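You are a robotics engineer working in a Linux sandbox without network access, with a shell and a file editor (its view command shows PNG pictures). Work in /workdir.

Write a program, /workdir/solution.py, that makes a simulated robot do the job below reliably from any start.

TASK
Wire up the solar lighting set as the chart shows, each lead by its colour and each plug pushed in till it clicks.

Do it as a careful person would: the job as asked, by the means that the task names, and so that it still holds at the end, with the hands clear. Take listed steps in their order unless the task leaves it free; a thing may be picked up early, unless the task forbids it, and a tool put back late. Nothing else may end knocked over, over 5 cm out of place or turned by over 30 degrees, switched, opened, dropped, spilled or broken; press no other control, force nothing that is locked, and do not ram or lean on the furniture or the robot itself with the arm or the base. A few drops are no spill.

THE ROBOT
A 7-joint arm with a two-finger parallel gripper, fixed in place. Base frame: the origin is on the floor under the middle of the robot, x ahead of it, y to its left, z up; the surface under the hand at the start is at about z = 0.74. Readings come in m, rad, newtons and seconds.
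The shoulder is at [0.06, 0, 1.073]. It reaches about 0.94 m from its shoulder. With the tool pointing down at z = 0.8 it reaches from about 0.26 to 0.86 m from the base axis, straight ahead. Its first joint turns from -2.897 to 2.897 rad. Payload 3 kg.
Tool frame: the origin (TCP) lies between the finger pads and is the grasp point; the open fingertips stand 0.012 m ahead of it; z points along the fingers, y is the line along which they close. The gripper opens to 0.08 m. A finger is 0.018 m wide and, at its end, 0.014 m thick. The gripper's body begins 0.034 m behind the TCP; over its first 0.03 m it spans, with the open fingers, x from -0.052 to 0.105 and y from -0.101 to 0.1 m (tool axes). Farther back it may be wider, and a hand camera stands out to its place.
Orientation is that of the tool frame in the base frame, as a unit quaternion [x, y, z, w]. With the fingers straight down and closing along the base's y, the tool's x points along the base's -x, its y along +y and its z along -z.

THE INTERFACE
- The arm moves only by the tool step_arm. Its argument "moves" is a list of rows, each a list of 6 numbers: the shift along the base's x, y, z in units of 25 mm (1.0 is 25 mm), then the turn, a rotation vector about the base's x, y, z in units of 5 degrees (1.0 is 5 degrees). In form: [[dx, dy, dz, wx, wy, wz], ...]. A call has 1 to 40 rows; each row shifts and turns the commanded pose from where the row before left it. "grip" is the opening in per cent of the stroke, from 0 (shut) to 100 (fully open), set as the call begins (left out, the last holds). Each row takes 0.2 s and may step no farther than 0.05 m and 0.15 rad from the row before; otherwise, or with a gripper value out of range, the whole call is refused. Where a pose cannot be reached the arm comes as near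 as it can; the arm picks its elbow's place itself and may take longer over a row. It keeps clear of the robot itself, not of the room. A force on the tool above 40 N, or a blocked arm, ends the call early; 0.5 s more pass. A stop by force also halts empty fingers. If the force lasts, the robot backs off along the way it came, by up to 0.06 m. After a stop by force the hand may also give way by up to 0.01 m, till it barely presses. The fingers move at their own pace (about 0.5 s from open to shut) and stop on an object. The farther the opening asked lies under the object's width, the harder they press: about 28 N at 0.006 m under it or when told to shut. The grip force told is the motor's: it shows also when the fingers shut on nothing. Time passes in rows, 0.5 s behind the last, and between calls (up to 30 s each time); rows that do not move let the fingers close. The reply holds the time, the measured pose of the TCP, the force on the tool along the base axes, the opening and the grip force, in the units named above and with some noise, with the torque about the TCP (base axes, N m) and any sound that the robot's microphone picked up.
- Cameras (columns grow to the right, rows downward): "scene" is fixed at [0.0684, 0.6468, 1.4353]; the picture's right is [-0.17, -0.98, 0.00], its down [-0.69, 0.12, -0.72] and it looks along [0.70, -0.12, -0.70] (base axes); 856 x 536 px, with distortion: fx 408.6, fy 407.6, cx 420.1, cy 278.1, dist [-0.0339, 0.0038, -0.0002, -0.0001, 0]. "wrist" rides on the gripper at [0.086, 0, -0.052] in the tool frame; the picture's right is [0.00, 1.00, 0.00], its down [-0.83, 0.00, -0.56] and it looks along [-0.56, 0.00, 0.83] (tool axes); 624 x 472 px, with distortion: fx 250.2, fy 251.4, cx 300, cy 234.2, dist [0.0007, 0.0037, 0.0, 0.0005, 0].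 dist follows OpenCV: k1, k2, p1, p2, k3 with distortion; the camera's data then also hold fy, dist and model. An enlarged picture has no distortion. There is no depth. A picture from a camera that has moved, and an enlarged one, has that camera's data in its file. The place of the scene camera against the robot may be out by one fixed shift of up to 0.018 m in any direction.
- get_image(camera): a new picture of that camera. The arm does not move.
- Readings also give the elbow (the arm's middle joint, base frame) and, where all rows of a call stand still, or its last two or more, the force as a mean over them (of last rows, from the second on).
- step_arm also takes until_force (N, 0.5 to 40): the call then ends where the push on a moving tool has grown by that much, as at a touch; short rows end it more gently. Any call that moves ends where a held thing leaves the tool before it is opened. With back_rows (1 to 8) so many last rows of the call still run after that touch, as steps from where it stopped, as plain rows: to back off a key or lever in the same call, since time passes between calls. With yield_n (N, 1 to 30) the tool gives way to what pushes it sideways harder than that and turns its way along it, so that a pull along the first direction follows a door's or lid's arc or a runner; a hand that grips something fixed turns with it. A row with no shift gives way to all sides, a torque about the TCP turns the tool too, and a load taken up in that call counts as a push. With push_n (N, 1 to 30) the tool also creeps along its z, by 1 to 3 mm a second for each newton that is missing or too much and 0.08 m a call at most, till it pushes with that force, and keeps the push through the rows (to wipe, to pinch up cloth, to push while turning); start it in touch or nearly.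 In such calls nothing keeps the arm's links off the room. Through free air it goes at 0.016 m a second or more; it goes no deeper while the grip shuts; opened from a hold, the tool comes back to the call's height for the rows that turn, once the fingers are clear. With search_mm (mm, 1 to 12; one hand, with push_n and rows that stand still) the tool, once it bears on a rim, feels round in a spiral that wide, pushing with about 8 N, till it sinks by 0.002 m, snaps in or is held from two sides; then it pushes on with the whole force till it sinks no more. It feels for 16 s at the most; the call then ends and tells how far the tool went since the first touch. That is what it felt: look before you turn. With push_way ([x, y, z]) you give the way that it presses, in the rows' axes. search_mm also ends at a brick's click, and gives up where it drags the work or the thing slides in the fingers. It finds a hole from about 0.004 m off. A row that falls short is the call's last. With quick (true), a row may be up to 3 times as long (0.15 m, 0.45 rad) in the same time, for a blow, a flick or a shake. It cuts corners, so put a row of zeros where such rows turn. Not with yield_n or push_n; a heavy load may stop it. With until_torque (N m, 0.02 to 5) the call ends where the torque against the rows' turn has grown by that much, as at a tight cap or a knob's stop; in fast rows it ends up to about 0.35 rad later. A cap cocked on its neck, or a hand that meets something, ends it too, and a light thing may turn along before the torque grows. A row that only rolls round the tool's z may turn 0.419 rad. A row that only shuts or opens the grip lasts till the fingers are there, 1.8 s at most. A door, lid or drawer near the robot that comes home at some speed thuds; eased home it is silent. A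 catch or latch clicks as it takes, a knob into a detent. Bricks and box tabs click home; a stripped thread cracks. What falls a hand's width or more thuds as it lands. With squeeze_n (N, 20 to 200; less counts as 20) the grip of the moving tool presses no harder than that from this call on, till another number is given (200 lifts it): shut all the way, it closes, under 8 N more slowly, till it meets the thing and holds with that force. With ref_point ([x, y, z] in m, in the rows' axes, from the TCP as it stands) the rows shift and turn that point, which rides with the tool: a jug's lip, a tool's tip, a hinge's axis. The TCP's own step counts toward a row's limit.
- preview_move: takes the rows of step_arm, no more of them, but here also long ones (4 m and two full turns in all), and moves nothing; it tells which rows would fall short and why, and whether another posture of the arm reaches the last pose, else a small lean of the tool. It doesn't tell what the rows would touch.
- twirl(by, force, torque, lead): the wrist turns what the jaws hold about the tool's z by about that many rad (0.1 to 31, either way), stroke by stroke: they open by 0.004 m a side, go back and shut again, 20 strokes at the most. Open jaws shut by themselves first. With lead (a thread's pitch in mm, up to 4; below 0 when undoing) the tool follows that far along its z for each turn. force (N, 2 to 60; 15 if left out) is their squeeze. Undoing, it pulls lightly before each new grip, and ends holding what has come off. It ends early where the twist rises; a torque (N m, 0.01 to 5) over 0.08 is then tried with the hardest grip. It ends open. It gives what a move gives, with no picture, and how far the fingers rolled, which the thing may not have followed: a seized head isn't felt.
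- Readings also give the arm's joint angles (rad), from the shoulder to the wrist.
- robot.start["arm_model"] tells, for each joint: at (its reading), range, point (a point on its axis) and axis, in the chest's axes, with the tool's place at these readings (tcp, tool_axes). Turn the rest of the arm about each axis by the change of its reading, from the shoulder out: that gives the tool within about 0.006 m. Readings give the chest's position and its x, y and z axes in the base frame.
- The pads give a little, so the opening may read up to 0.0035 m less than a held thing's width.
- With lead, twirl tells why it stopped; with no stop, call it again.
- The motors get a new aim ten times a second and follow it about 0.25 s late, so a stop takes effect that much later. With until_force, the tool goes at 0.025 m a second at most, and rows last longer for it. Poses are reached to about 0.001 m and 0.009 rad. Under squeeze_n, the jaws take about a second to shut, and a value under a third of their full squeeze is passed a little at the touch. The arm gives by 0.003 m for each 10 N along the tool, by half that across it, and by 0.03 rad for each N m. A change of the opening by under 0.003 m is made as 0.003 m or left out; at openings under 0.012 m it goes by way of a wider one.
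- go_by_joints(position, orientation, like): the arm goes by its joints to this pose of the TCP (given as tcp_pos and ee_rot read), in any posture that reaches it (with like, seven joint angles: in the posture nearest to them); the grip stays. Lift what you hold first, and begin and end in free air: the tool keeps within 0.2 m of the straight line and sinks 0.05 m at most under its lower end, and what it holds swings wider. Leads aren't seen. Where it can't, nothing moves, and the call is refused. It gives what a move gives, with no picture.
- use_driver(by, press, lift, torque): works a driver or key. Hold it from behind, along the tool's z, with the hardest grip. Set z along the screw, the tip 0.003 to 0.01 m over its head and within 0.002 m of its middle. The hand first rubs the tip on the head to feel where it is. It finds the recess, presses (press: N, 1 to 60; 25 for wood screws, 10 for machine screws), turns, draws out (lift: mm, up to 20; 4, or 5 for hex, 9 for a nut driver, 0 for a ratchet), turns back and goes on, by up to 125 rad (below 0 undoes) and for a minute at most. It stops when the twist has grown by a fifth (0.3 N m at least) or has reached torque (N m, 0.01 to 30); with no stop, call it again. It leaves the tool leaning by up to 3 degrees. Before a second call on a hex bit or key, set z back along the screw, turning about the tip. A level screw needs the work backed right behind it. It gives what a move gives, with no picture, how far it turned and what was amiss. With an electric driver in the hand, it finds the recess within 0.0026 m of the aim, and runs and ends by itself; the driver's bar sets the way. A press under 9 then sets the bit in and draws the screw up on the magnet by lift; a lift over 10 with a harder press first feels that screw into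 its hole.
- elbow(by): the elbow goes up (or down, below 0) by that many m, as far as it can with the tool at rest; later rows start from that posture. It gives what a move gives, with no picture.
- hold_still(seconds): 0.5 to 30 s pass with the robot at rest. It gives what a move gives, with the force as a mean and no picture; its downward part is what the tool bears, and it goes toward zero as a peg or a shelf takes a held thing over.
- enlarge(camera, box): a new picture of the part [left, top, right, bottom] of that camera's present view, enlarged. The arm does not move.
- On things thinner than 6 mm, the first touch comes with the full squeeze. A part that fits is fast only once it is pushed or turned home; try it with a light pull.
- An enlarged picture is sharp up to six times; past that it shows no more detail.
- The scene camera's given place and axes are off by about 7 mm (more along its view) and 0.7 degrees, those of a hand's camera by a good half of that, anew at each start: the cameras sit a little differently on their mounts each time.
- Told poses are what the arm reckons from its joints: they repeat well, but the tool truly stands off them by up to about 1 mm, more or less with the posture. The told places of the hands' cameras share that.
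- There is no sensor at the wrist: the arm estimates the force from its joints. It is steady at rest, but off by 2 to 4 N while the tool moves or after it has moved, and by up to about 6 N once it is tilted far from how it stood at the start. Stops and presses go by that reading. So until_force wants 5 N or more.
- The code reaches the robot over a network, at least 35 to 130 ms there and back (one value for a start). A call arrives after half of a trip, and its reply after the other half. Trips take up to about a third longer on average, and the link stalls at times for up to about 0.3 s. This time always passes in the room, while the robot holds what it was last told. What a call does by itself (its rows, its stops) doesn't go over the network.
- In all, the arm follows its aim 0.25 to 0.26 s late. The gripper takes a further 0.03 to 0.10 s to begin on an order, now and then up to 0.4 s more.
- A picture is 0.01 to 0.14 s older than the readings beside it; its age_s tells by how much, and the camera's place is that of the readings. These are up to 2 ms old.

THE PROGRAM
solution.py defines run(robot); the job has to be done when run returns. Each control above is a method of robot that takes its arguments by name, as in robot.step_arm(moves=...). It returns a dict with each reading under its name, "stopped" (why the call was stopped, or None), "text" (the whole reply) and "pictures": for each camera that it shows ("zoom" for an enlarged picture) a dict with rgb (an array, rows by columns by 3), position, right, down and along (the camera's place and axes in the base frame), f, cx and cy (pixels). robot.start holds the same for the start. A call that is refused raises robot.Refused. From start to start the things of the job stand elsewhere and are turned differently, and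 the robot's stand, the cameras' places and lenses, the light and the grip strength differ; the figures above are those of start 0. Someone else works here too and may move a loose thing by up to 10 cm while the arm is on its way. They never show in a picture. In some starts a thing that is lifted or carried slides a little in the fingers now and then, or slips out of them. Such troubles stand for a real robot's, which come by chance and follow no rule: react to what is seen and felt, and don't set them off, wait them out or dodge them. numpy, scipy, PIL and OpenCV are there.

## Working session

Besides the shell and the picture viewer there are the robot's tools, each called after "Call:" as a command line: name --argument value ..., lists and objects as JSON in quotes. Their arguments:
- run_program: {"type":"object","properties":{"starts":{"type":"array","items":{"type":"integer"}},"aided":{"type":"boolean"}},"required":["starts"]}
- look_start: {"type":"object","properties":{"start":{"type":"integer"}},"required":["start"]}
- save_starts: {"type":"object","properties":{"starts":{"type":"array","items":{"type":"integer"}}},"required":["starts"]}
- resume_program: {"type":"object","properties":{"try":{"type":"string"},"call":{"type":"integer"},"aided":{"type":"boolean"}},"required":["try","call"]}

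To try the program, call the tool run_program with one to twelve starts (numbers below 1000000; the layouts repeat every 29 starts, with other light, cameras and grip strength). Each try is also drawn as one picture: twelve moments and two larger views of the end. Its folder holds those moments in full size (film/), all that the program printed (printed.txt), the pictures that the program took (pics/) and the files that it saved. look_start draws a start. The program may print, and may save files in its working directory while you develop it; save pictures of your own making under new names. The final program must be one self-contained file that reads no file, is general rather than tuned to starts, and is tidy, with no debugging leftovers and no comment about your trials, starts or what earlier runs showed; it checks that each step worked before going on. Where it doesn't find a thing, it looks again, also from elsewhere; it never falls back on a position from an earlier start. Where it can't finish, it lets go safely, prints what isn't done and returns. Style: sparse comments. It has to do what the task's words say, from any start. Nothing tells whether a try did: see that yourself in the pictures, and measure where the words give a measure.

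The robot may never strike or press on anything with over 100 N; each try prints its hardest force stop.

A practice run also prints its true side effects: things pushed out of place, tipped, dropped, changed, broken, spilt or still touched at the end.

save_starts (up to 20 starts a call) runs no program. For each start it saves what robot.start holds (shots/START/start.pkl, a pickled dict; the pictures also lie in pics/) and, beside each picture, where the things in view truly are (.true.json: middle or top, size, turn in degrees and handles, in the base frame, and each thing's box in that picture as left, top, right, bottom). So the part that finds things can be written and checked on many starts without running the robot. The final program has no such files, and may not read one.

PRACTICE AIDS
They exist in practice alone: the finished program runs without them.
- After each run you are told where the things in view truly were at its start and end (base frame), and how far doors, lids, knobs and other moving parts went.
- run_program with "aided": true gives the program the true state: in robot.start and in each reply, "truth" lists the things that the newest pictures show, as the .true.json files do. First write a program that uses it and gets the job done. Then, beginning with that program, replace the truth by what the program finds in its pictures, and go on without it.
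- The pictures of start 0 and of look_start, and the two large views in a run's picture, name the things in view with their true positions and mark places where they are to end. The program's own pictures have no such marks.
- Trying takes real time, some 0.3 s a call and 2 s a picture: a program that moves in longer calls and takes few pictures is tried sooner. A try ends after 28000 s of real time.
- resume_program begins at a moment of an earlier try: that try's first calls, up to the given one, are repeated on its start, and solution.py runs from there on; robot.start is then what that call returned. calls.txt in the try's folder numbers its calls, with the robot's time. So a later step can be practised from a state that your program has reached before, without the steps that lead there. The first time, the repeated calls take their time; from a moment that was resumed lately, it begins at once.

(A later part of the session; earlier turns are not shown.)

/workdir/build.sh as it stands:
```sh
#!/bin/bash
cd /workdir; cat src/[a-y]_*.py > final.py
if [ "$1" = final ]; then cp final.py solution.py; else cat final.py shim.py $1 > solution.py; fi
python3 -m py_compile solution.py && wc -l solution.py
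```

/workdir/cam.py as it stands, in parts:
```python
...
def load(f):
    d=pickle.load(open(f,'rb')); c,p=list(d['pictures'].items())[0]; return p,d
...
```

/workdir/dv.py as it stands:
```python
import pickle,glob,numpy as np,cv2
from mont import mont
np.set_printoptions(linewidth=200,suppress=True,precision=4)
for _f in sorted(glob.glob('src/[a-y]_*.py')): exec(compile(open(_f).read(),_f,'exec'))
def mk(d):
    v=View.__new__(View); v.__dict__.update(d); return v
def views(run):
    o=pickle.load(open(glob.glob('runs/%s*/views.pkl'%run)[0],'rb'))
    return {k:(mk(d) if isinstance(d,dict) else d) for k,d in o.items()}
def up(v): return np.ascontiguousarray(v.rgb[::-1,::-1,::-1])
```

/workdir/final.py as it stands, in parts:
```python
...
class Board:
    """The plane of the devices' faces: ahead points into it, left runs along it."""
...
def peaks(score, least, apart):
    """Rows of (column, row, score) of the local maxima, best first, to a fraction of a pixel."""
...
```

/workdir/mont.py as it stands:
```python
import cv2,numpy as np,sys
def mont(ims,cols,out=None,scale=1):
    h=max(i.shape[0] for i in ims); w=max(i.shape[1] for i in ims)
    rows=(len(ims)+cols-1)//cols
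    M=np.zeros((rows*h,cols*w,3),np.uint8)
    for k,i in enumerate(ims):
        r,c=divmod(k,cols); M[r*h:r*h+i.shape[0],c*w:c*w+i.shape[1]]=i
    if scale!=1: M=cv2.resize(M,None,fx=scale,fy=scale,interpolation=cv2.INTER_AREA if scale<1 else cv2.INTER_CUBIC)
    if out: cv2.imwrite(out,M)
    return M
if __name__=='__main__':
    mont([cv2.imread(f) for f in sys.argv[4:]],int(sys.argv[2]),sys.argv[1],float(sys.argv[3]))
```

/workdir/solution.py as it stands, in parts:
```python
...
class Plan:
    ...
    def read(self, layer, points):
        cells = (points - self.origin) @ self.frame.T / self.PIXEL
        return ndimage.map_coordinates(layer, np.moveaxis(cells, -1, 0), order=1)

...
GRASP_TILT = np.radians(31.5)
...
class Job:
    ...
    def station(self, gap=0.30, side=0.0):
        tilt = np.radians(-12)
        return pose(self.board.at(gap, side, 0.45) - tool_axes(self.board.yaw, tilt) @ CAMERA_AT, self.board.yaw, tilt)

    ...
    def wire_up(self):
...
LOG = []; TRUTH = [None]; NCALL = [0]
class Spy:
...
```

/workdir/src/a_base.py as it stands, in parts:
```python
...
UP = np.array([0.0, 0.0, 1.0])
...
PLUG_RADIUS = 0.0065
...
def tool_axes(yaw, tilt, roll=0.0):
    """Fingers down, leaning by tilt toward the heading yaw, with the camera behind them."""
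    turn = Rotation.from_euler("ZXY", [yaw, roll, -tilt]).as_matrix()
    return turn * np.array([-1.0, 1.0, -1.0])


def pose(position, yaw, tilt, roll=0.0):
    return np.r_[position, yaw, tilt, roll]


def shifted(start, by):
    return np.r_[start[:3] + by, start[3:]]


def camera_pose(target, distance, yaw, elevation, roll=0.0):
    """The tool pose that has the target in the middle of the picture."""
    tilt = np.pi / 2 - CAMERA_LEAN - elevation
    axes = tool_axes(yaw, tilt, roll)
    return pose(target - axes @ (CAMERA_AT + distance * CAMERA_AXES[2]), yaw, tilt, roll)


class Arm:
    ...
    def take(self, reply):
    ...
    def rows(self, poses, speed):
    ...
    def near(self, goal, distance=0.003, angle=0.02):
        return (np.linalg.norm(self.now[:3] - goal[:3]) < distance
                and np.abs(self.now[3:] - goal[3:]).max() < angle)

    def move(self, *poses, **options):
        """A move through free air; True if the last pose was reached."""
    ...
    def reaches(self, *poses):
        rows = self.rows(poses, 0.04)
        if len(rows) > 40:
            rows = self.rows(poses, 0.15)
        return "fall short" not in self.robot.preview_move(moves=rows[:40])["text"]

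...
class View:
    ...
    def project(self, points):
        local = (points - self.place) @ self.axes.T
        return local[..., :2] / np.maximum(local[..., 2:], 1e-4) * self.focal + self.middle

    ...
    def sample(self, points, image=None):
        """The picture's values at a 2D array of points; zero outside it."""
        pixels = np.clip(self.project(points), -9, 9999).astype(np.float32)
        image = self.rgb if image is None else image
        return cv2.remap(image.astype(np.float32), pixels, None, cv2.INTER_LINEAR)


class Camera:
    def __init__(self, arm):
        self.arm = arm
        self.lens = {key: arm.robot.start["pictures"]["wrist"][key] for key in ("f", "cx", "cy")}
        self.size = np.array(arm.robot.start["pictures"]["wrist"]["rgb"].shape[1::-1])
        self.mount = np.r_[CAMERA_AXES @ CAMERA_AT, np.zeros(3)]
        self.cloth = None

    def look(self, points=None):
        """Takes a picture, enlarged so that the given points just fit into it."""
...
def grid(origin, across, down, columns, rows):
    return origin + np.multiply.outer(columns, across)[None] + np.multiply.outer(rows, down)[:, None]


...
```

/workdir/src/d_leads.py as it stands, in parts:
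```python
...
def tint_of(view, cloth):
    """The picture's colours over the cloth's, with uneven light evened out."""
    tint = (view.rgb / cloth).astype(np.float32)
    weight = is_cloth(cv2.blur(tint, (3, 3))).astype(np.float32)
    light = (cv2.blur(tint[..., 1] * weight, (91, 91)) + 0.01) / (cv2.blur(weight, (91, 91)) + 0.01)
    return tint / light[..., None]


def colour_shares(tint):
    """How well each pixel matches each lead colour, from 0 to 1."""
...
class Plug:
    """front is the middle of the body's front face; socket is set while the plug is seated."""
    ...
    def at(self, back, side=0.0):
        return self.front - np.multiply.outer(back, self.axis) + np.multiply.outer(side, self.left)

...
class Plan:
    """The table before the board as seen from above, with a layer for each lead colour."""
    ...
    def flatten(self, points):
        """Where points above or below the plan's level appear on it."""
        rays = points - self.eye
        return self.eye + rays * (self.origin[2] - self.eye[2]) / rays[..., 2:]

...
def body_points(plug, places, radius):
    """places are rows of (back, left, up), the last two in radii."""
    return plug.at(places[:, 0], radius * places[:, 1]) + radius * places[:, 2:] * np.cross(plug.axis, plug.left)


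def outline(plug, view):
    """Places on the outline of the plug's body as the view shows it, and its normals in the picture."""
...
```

View /workdir/runs/011_start0/film.png

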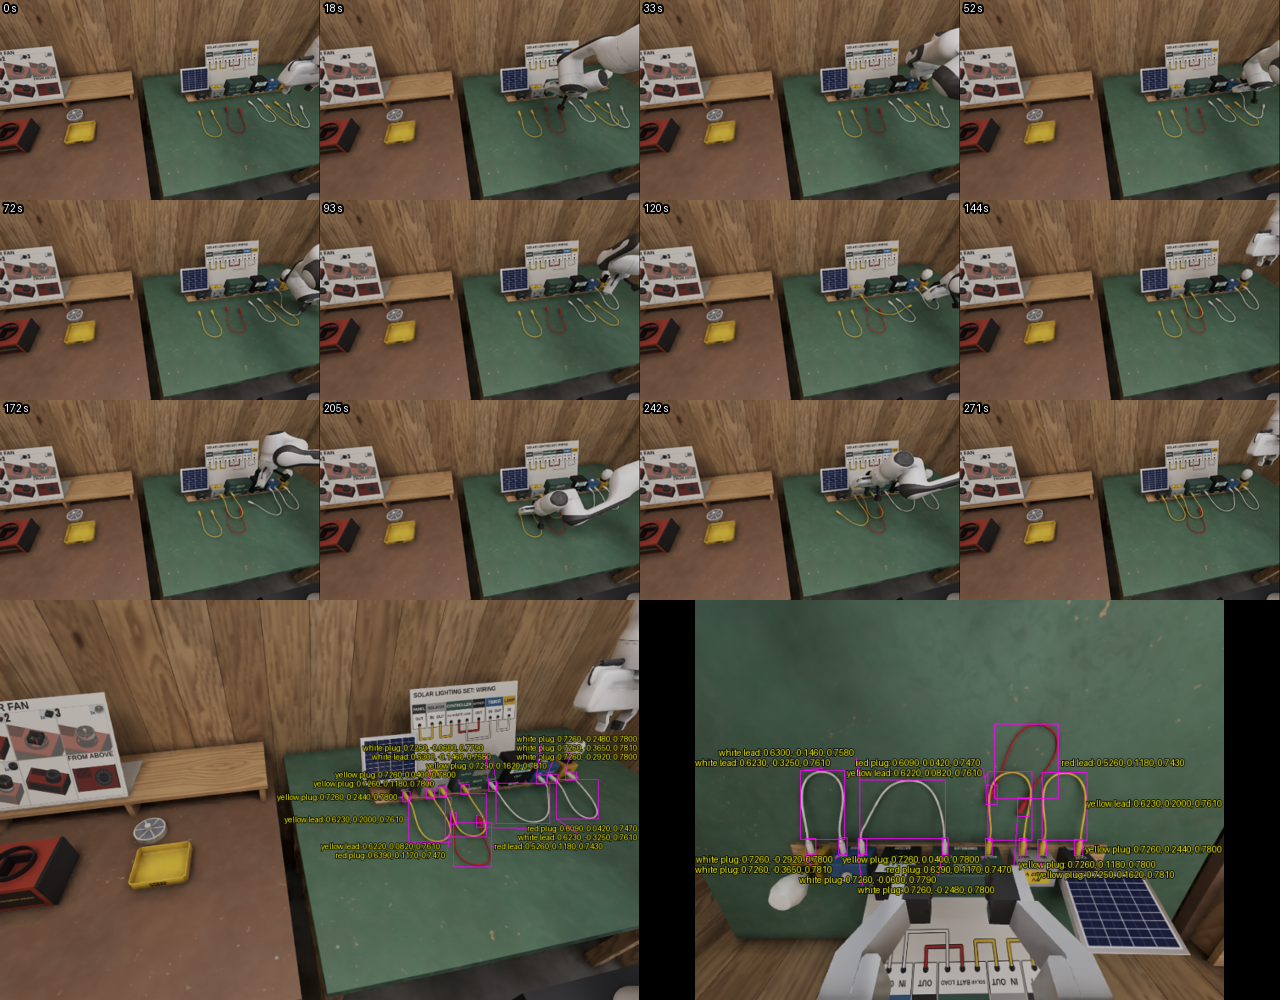

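```bash
cd /workdir && cat >> dv.py <<'E'
import os,json
class Run:
    def __init__(s,name):
        s.dir=sorted(glob.glob('runs/%s'%name))[-1]
        s.log=pickle.load(open(s.dir+'/log.pkl','rb'))
        s.vs=[e for e in s.log if e[0]=='view']
        fs=sorted(glob.glob(s.dir+'/pics/*.png'),key=lambda f:int(os.path.basename(f).split('_')[0]))
        fs=[f for f in fs if not os.path.basename(f).startswith('000')]
        s.files=dict(zip([e[1] for e in s.vs],fs)); assert len(fs)==len(s.vs),(len(fs),len(s.vs))
        b=[e for e in s.log if e[0]=='board']
        if b:
            s.board=Board.__new__(Board); s.board.__dict__.update(b[0][1]); s.mount,s.cloth,s.wires=b[0][2:5]
        s.calls=[e for e in s.log if e[0]=='call']
        s.surveys=[e for e in s.log if e[0]=='survey']; s.fits=[e for e in s.log if e[0]=='fit']
    def view(s,call):
        e=[e for e in s.vs if e[1]==call][0]
        v=mk(e[2]); v.rgb=cv2.imread(s.files[call])[...,::-1].copy(); v.truth=e[3]; return v
    def plan(s,call):
        return Plan([s.view(call-1),s.view(call)],s.board,s.cloth)
def draw_plan(P,plugs):
    s=P.layers
    im=(s['yellow'][...,None]*[0,255,255]+s['red'][...,None]*[0,0,255]+s['white'][...,None]*[255,200,200]).clip(0,255).astype(np.uint8)//3*2
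    px=lambda p:np.round(((P.flatten(p)-P.origin)@P.frame.T/P.PIXEL)[...,::-1]).astype(np.int32)
    for p in plugs:
        cv2.arrowedLine(im,tuple(px(p.at(.028))),tuple(px(p.front)),(0,255,0),1,tipLength=.3)
        if p.cable is not None: cv2.polylines(im,[px(p.cable)],False,(255,0,0),1)
    return np.ascontiguousarray(im[:400,::-1][:,160:1160])
def draw_fit(v,p,crop=None):
    im=v.rgb.copy()
    pl,n,sc=outline(p,v)
    for q in v.project(body_points(p,pl,PLUG_RADIUS)): cv2.circle(im,tuple(np.round(q*8).astype(int)),8,(0,255,255),-1,cv2.LINE_AA,3)
    if crop:
        c=np.round(v.project(p.at(.014))).astype(int); x=int(np.clip(c[0]-crop,0,624-2*crop)); y=int(np.clip(c[1]-crop,0,472-2*crop))
        im=im[y:y+2*crop,x:x+2*crop]
    return np.ascontiguousarray(im[::-1,::-1,::-1])
E
cat > t4.py <<'E'
from dv import *
R=Run('011_start0')
for e in R.calls[:42]: print(e[1],np.array(e[3]['tcp_pos']),np.round(e[3]['joint angles'],2),e[3]['elbow'])
ims=[]
for e in R.fits:
    if len(e[1])==1: ims.append(draw_fit(R.view(e[1][0]),Plug(*e[3]),200))
mont(ims[:8],4,'tmp/a.png')
ims=[draw_plan(R.plan(e[1]),[Plug(*p) for p in e[3]]) for e in R.surveys[1:9]]
mont(ims,2,'tmp/b.png',.75)
E
python3 t4.py
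```

```text
1 [ 0.4202 -0.0002  1.15  ] [ 0.24 -0.71 -0.19  2.53 -0.14  1.22  0.12] [-0.0769, -0.049, 1.365]
3 [ 0.5154 -0.0434  1.1209] [ 0.24 -0.18 -0.31  2.1  -0.07  1.43 -0.04] [0.085, -0.02, 1.3982]
5 [ 0.5154 -0.0419  1.1209] [ 0.24 -0.18 -0.31  2.1  -0.07  1.43 -0.04] [0.085, -0.02, 1.3982]
6 [ 0.6398 -0.0435  1.0597] [ 0.56 -0.06 -0.56  2.48  0.49 -0.06 -0.5 ] [0.127, -0.0091, 1.3919]
8 [0.6635 0.185  0.8589] [ 0.77  0.53 -0.46  2.06  1.73  0.44 -1.35] [0.247, 0.1299, 1.307]
10 [0.6761 0.3155 0.9198] [ 1.28  1.03 -1.05  1.43  0.49  1.23  0.54] [0.2123, 0.2591, 1.201]
12 [0.6441 0.1234 0.9203] [ 1.38  0.65 -1.12  2.17  0.43  0.53 -0.3 ] [0.1762, 0.202, 1.302]
14 [0.6456 0.0991 0.8593] [ 0.82  0.53 -0.53  2.09  2.21  0.13 -1.34] [0.2431, 0.1333, 1.309]
16 [ 0.6624 -0.097   0.8591] [ 0.38  0.56 -0.66  2.08  1.5   0.84 -1.56] [0.2849, 0.0351, 1.307]
18 [0.6754 0.0325 0.9204] [ 1.23  0.93 -1.23  1.95  0.62  0.89  0.03] [0.224, 0.228, 1.2392]
20 [ 0.6444 -0.1606  0.9203] [ 0.8   0.56 -1.01  2.21  0.63  0.36 -0.96] [0.2532, 0.099, 1.3172]
22 [ 0.645  -0.1843  0.8595] [ 0.22  0.51 -0.52  2.12  1.78  0.46 -1.4 ] [0.28, 0.0082, 1.315]
24 [ 0.6619 -0.3795  0.8592] [-0.25  0.87 -0.6   1.51  1.25  1.21 -1.56] [0.326, -0.1149, 1.2239]
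26 [ 0.6741 -0.2498  0.92  ] [ 0.7   0.95 -1.17  1.88  0.75  0.74 -0.46] [0.3199, 0.1191, 1.231]
28 [ 0.5114 -0.0427  1.1211] [ 1.66  0.64 -1.99  2.1   0.48  1.54 -0.54] [0.1219, 0.1669, 1.3469]
31 [ 0.5398 -0.3202  0.8875] [ 0.29  0.54 -0.92  2.11  0.74  0.78 -1.5 ] [0.276, -0.0039, 1.3181]
33 [ 0.575  -0.2811  0.8986] [ 0.45  0.77 -1.09  1.9   0.76  1.15 -0.34] [0.3139, 0.0421, 1.2741]
35 [ 0.588  -0.2906  0.786 ] [ 0.3   0.81 -0.69  2.04  1.9   0.31 -1.45] [0.337, 0.0311, 1.2438]
36 [ 0.5882 -0.29    0.7564] [ 0.28  0.89 -0.67  2.    1.99  0.33 -1.51] [0.349, 0.0309, 1.221]
37 [ 0.5881 -0.29    0.7564] [ 0.28  0.89 -0.67  2.    1.99  0.33 -1.51] [0.349, 0.0309, 1.221]
38 [ 0.5886 -0.289   0.8151] [ 0.32  0.74 -0.7   2.08  1.78  0.28 -1.38] [0.322, 0.0299, 1.265]
39 [ 0.693  -0.2901  0.7905] [ 0.18  0.92 -0.66  1.76  1.68  0.56 -1.62] [0.3562, 0.0018, 1.2108]
41 [ 0.7023 -0.2902  0.7902] [ 0.18  0.94 -0.66  1.73  1.66  0.57 -1.59] [0.3581, 0.0011, 1.206]
42 [ 0.7162 -0.2914  0.7896] [ 0.17  0.98 -0.66  1.68  1.62  0.57 -1.53] [0.362, -0.0009, 1.1961]
43 [ 0.7162 -0.2914  0.7895] [ 0.16  0.97 -0.66  1.68  1.63  0.56 -1.54] [0.3619, -0.001, 1.197]
44 [ 0.7164 -0.2904  0.7908] [ 0.16  0.97 -0.66  1.68  1.63  0.57 -1.55] [0.3621, -0.001, 1.198]
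45 [ 0.6656 -0.2901  0.9104] [ 0.32  0.64 -0.83  1.96  1.42  0.6  -1.48] [0.301, 0.0161, 1.293]
46 [ 0.5117 -0.0431  1.1219] [ 1.67  0.61 -1.99  2.09  0.46  1.54 -0.52] [0.1199, 0.1611, 1.3508]
49 [ 0.4987 -0.4161  0.8811] [ 0.02  0.58 -0.84  2.04  0.88  0.77 -1.56] [0.281, -0.057, 1.3069]
51 [ 0.5757 -0.4044  0.9014] [-0.04  0.97 -0.92  1.36  0.64  1.5  -0.4 ] [0.3459, -0.0768, 1.2108]
53 [ 0.5686 -0.3881  0.7862] [ 0.22  0.98 -0.72  1.93  1.58  0.15 -0.63] [0.3622, 0.012, 1.1981]
54 [ 0.5681 -0.3884  0.7562] [ 0.18  1.04 -0.68  1.87  1.68  0.13 -0.7 ] [0.37, 0.0029, 1.1771]
55 [ 0.5682 -0.3885  0.7563] [ 0.18  1.04 -0.68  1.87  1.68  0.13 -0.7 ] [0.37, 0.0029, 1.1771]
56 [ 0.5695 -0.388   0.8162] [ 0.26  0.92 -0.77  1.98  1.46  0.16 -0.54] [0.352, 0.0171, 1.2191]
57 [ 0.6941 -0.3622  0.7921] [ 0.01  0.98 -0.63  1.62  1.58  0.63 -1.6 ] [0.3599, -0.0472, 1.194]
59 [ 0.7039 -0.3628  0.7916] [ 0.    1.   -0.63  1.58  1.56  0.63 -1.57] [0.3621, -0.0481, 1.1882]
60 [ 0.7163 -0.3643  0.791 ] [-0.    1.03 -0.63  1.53  1.53  0.64 -1.52] [0.3651, -0.0509, 1.1779]
61 [ 0.7162 -0.3643  0.7908] [-0.01  1.03 -0.63  1.53  1.53  0.64 -1.52] [0.3651, -0.051, 1.1789]
62 [ 0.7174 -0.3639  0.7918] [-0.01  1.03 -0.63  1.53  1.54  0.63 -1.54] [0.3651, -0.0508, 1.1799]
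63 [ 0.6674 -0.3642  0.9117] [ 0.12  0.71 -0.77  1.81  1.37  0.68 -1.49] [0.315, -0.028, 1.2751]
64 [ 0.512  -0.0425  1.1218] [ 1.66  0.61 -1.98  2.09  0.46  1.54 -0.52] [0.1209, 0.159, 1.352]
67 [ 0.5792 -0.1751  0.8967] [ 0.7   0.53 -1.04  2.17  0.55  0.82 -1.27] [0.255, 0.0729, 1.325]
```

View /workdir/tmp/a.png

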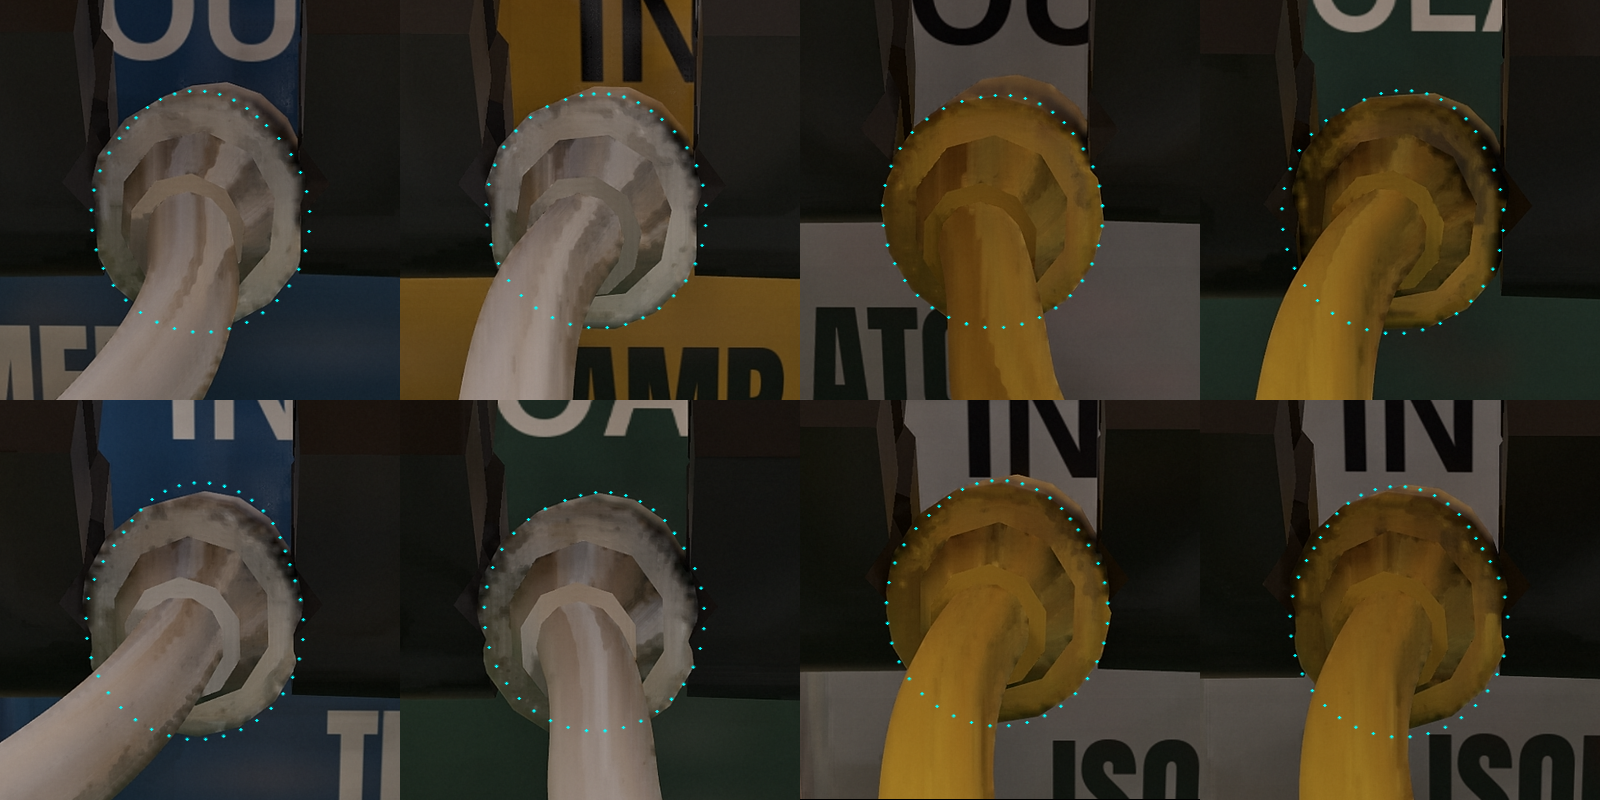

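View /workdir/tmp/b.png

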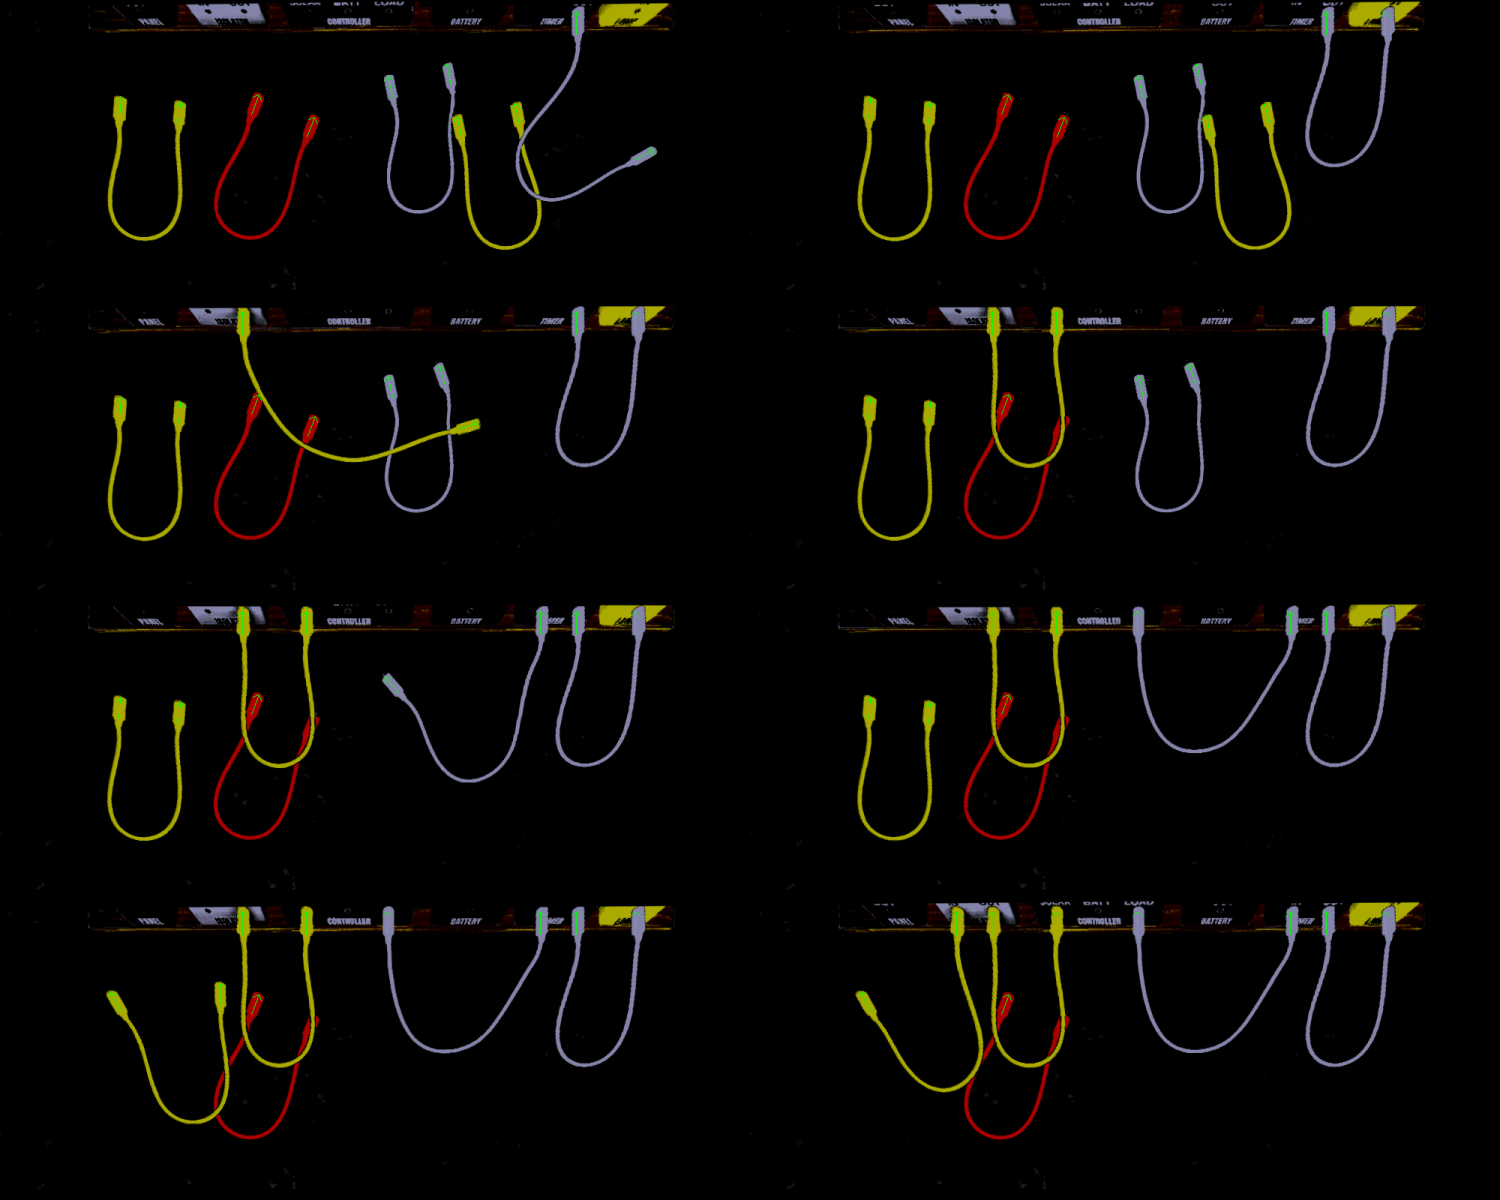

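```bash
cd /workdir && python3 - <<'E'
a=open('src/a_base.py').read()
a=a.replace('''        self.lens = {key: arm.robot.start["pictures"]["wrist"][key] for key in ("f", "cx", "cy")}
        self.size = np.array(arm.robot.start["pictures"]["wrist"]["rgb"].shape[1::-1])
''','''        picture = arm.robot.start["pictures"]["wrist"]
        self.lens = {key: picture[key] for key in ("f", "cx", "cy")}
        self.size = np.array(picture["rgb"].shape[1::-1])
''')
open('src/a_base.py','w').write(a)
E
cat > mkres.py <<'E'
# usage: mkres.py run call [experiment.py] : build solution.py that resumes with the state logged in that run
import sys,subprocess
from dv import *
R=Run(sys.argv[1]); call=int(sys.argv[2])
sv=[e for e in R.surveys if e[1]>=call]
seated=(sv[0] if sv else R.surveys[-1])[2]
pj=json.load(open(R.dir+'/pics/000_wrist.json'))
s='''
def resumed(robot):
    r=Spy(robot); r.start=dict(robot.start); NCALL[0]=%d
    r.start['pictures']={'wrist':dict(f=%r,cx=%r,cy=%r,rgb=np.zeros((472,624,3)))}
    job=Job(r)
    job.board=Board(np.array(%r),%r,%r); job.board.sockets=np.array(%r)
    job.camera.mount=np.array(%r); job.camera.cloth=np.array(%r); job.wires=%r; job.seated=%r
    LOG.append(('board', dict(job.board.__dict__), job.camera.mount, job.camera.cloth, job.wires))
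    return job
def run(robot):
    t=time.time(); job=resumed(robot)
    try: experiment(job)
    except GiveUp as e: print('GiveUp',e)
    finally:
        pickle.dump(LOG, open('log.pkl', 'wb')); print('END seated', sorted(job.seated), 'calls', NCALL[0], 'real %%.0f' %% (time.time() - t))
def experiment(job): job.wire_up()
'''%(call,pj['f'],pj['cx'],pj['cy'],R.board.middle.tolist(),float(R.board.yaw),float(R.board.length),R.board.sockets.tolist(),R.mount.tolist(),R.cloth.tolist(),R.wires,seated)
if len(sys.argv)>3: s+=open(sys.argv[3]).read()
open('tmp/res.py','w').write(s); subprocess.run(['./build.sh','tmp/res.py'])
E
cat > x1.py <<'E'
def experiment(job):
    arm,b,cam=job.arm,job.board,job.camera
    st=lambda n:print(n,np.round(arm.now[:3],3),np.round(np.degrees(arm.now[3:]),1),np.round(arm.reply['joint angles'],2),'elbow',arm.reply['elbow'])
    for s,yaw in ((.2,.7),(.2,-.7),(-.15,.7),(-.15,-.7)):
        arm.move(camera_pose(b.at(.1,s,.02),.3,b.yaw+yaw,.8)); cam.look([b.at(g,s+d) for g in (0,.2) for d in (-.15,.15)])
    for side in (0.0,):
      for g in (.15,.2,.24,.28,.32):
        arm.move(job.station())
        out=''
        for y in (-90,-60,-30,0,30,60,90):
            p=pose(b.at(g,side,.016),np.radians(y),GRASP_TILT)
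            out+=' %d:%s'%(y,'ok' if arm.reaches(shifted(p,.13*UP),p) else '--')
        print(g,out)
        p=pose(b.at(g,side,.07),0,GRASP_TILT)
        print(arm.robot.preview_move(moves=arm.rows([p],.04))['text'][:330])
        arm.move(shifted(p,.1*UP),p); st('go')
        if not arm.near(p):
            arm.take(arm.robot.elbow(by=-.08)); arm.aim=arm.now.copy(); arm.move(p); st(' elbow')
    arm.move(job.station())
    p=pose(b.at(.28,0,.15),0,GRASP_TILT)
    try:
        arm.take(arm.robot.go_by_joints(position=p[:3].tolist(),orientation=Rotation.from_matrix(tool_axes(*p[3:])).as_quat().tolist())); arm.aim=arm.now.copy(); st('joints')
        arm.move(shifted(p,-.1*UP)); st(' down')
    except arm.robot.Refused as e: print(e)
    arm.move(job.station()); st('station')
E
python3 mkres.py 011_start0 192 x1.py; python3 -c "
import pickle,numpy as np
d=pickle.load(open('shots/0/start.pkl','rb')); print(d['arm_model'])" | cut -c1-1500
```

```text
922 solution.py
{'at': [0.34505, -0.68871, -0.03246, 2.6255, -0.02234, 1.20463, 0.32725], 'range': [[-2.86234, 2.86234], [-1.72788, 1.72788], [-2.86234, 2.86234], [0.10472, 3.03687], [-2.86234, 2.86234], [-0.57596, 3.12414], [-3.64774, 2.07694]], 'point': [[0.06, 0.0, 0.0], [0.06, 0.0, 0.0], [-0.129, -0.0679, 0.244], [-0.0682, -0.0489, 0.2964], [0.2998, 0.0743, 0.2359], [0.2998, 0.0743, 0.2359], [0.3831, 0.1026, 0.1289]], 'axis': [[0.0, 0.0, 1.0], [-0.3383, 0.9411, 0.0], [-0.5981, -0.215, 0.772], [-0.3145, 0.949, 0.0207], [0.884, 0.3007, -0.358], [-0.3221, 0.9467, -0.0003], [0.0001, -0.0003, -1.0]], 'slides': [False, False, False, False, False, False, False], 'tcp': [0.3831, 0.1026, 0.0289], 'tool_axes': [[-1.0, -0.0008, -0.0001], [-0.0008, 1.0, -0.0003], [0.0001, -0.0003, -1.0]]}
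```

Call:
resume_program --try "011_start0" --call 192

```text
start 0: the program ran to its end; ended at 326 s after 62 calls; force stops 0; side effects: none; picture: runs/012_start0/film.png
truly, at the start (base frame, m): yellow lead middle [0.515, -0.214, 0.743]; yellow plug middle [0.61, -0.155, 0.746], turned -78.0 degrees; yellow plug middle [0.626, -0.233, 0.746], turned -79.0 degrees; yellow lead middle [0.526, 0.265, 0.743]; yellow plug middle [0.634, 0.297, 0.746], turned -95.0 degrees; yellow plug middle [0.628, 0.217, 0.746], turned -95.0 degrees; red lead middle [0.526, 0.118, 0.743]; red plug middle [0.639, 0.117, 0.746], turned -112.0 degrees; red plug middle [0.609, 0.042, 0.746], turned -112.0 degrees; white lead middle [0.486, -0.28, 0.745]; white plug middle [0.596, -0.295, 0.747], turned -118.0 degrees; white plug middle [0.562, -0.366, 0.746], turned -121.0 degrees; white lead middle [0.565, -0.107, 0.743]; white plug middle [0.662, -0.064, 0.746], turned -79.0 degrees; white plug middle [0.678, -0.142, 0.746], turned -79.0 degrees
truly, at the end (base frame, m): yellow lead middle [0.622, 0.082, 0.761]; yellow plug middle [0.726, 0.118, 0.78], turned -90.0 degrees; yellow plug middle [0.726, 0.04, 0.78], turned -91.0 degrees; yellow lead middle [0.623, 0.2, 0.761]; yellow plug middle [0.726, 0.244, 0.78], turned -88.0 degrees; yellow plug middle [0.725, 0.162, 0.781], turned -90.0 degrees; red lead middle [0.526, 0.118, 0.743]; red plug middle [0.639, 0.117, 0.747], turned -112.0 degrees; red plug middle [0.609, 0.042, 0.747], turned -112.0 degrees; white lead middle [0.623, -0.325, 0.761]; white plug middle [0.726, -0.292, 0.78], turned -90.0 degrees; white plug middle [0.726, -0.365, 0.781], turned -91.0 degrees; white lead middle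 [0.63, -0.146, 0.758]; white plug middle [0.726, -0.06, 0.779], turned -90.0 degrees; white plug middle [0.726, -0.248, 0.78], turned -90.0 degrees
0.15  -90:ok -60:ok -30:ok 0:ok 30:ok 60:ok 90:ok
every row is in reach
go [ 0.589 -0.044  0.811] [-0.2 31.3 -0.2] [ 1.61 -1.25 -1.92  2.37 -2.15  0.78  1.13] elbow [0.1492, -0.306, 1.144]
0.2  -90:ok -60:ok -30:ok 0:ok 30:ok 60:ok 90:ok
every row is in reach
go [ 0.539 -0.044  0.81 ] [ 0.  31.7 -0.3] [ 1.48 -1.24 -1.92  2.52 -2.23  0.78  1.16] elbow [0.1093, -0.3139, 1.15]
0.24  -90:-- -60:ok -30:ok 0:ok 30:ok 60:ok 90:ok
every row is in reach
go [ 0.499 -0.043  0.81 ] [ 0.2 31.6 -0.2] [ 1.36 -1.24 -1.92  2.64 -2.28  0.8   1.15] elbow [0.0701, -0.318, 1.148]
0.28  -90:ok -60:ok -30:ok 0:ok 30:ok 60:ok 90:ok
every row is in reach
go [ 0.459 -0.044  0.81 ] [ 0.3 31.6 -0.3] [ 1.29 -1.11 -1.94  2.73 -2.34  0.72  1.25] elbow [0.052, -0.3062, 1.1881]
0.32  -90:ok -60:ok -30:-- 0:ok 30:ok 60:ok 90:ok
every row is in reach
go [ 0.42  -0.043  0.81 ] [-0.  31.3 -0.1] [ 1.36 -0.74 -1.95  2.77 -2.48  0.47  1.63] elbow [0.0859, -0.2469, 1.285]
joints [ 0.459 -0.043  0.89 ] [-0.1 31.7 -0.2] [ 1.1  -1.04 -1.64  2.82 -2.02  0.7   1.1 ] elbow [0.0071, -0.2829, 1.2271]
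 down [ 0.458 -0.044  0.79 ] [-0.1 31.4  0.4] [ 1.31 -1.17 -2.    2.7  -2.4   0.74  1.24] elbow [0.0529, -0.3141, 1.1639]
station [ 0.51  -0.043  1.121] [ -0.  -12.1   0.3] [ 1.45 -0.84 -1.18  2.07 -0.65  1.68  0.5 ] elbow [0.1101, -0.2212, 1.3079]
END seated [0, 1, 2, 3, 5, 7, 8, 9] calls 254 real 72
```

```bash
cd /workdir && cat > t5.py <<'E'
from dv import *
R=Run('012_start0'); B=R.board
vs=[R.view(e[1]) for e in R.vs[:4]]
mont([up(v) for v in vs],2,'tmp/a.png')
for pair,col,s0,s1 in ((vs[:2],'yellow',.04,.33),(vs[2:],'white',-.35,.02)):
    sh=[cv2.GaussianBlur(colour_shares(tint_of(v,R.cloth))[col],(0,0),2) for v in pair]
    for g in np.arange(.04,.2,.015):
        sides=np.arange(s0,s1,.001); hs=np.arange(0,.05,.001)
        pts=grid(B.at(g,0,0),B.left,UP,sides,hs)
        sc=pair[0].sample(pts,sh[0])*pair[1].sample(pts,sh[1])
        print(col,round(g,3),sorted([(round((s0+c*.001)*1e3),round(r)) for c,r,_ in peaks(sc,.6,15)]))
E
python3 t5.py
```

```text
yellow 0.04 [(161, 39), (206, 41), (287, 40)]
yellow 0.055 [(85, 36), (161, 36), (206, 38), (286, 37)]
yellow 0.07 [(84, 33), (162, 31), (204, 35), (287, 34)]
yellow 0.085 [(82, 29), (164, 27), (201, 32), (289, 29)]
yellow 0.1 [(81, 26), (167, 23), (198, 28), (290, 24)]
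yellow 0.115 [(79, 22), (170, 18), (196, 24), (291, 19)]
yellow 0.13 [(80, 19), (171, 14), (186, 39), (196, 19), (290, 15)]
yellow 0.145 [(82, 15), (169, 10), (186, 34), (198, 14), (287, 9)]
yellow 0.16 [(89, 11), (164, 7), (187, 34), (205, 9), (279, 5)]
yellow 0.175 [(106, 7), (147, 4), (187, 39), (227, 2), (258, 2)]
yellow 0.19 []
white 0.04 [(-250, 38), (-204, 38)]
white 0.055 [(-249, 38), (-199, 35)]
white 0.07 [(-247, 35), (-190, 31), (-19, 30)]
white 0.085 [(-326, 30), (-244, 31), (-182, 27), (-22, 24)]
white 0.1 [(-326, 27), (-240, 28), (-173, 23), (-26, 19)]
white 0.115 [(-328, 21), (-238, 23), (-164, 18), (-32, 14)]
white 0.13 [(-328, 16), (-237, 19), (-153, 13), (-40, 9)]
white 0.145 [(-325, 11), (-238, 15), (-139, 8), (-52, 5)]
white 0.16 [(-318, 6), (-244, 10), (-103, 4), (-86, 3)]
white 0.175 [(-299, 2), (-261, 5)]
white 0.19 []
```

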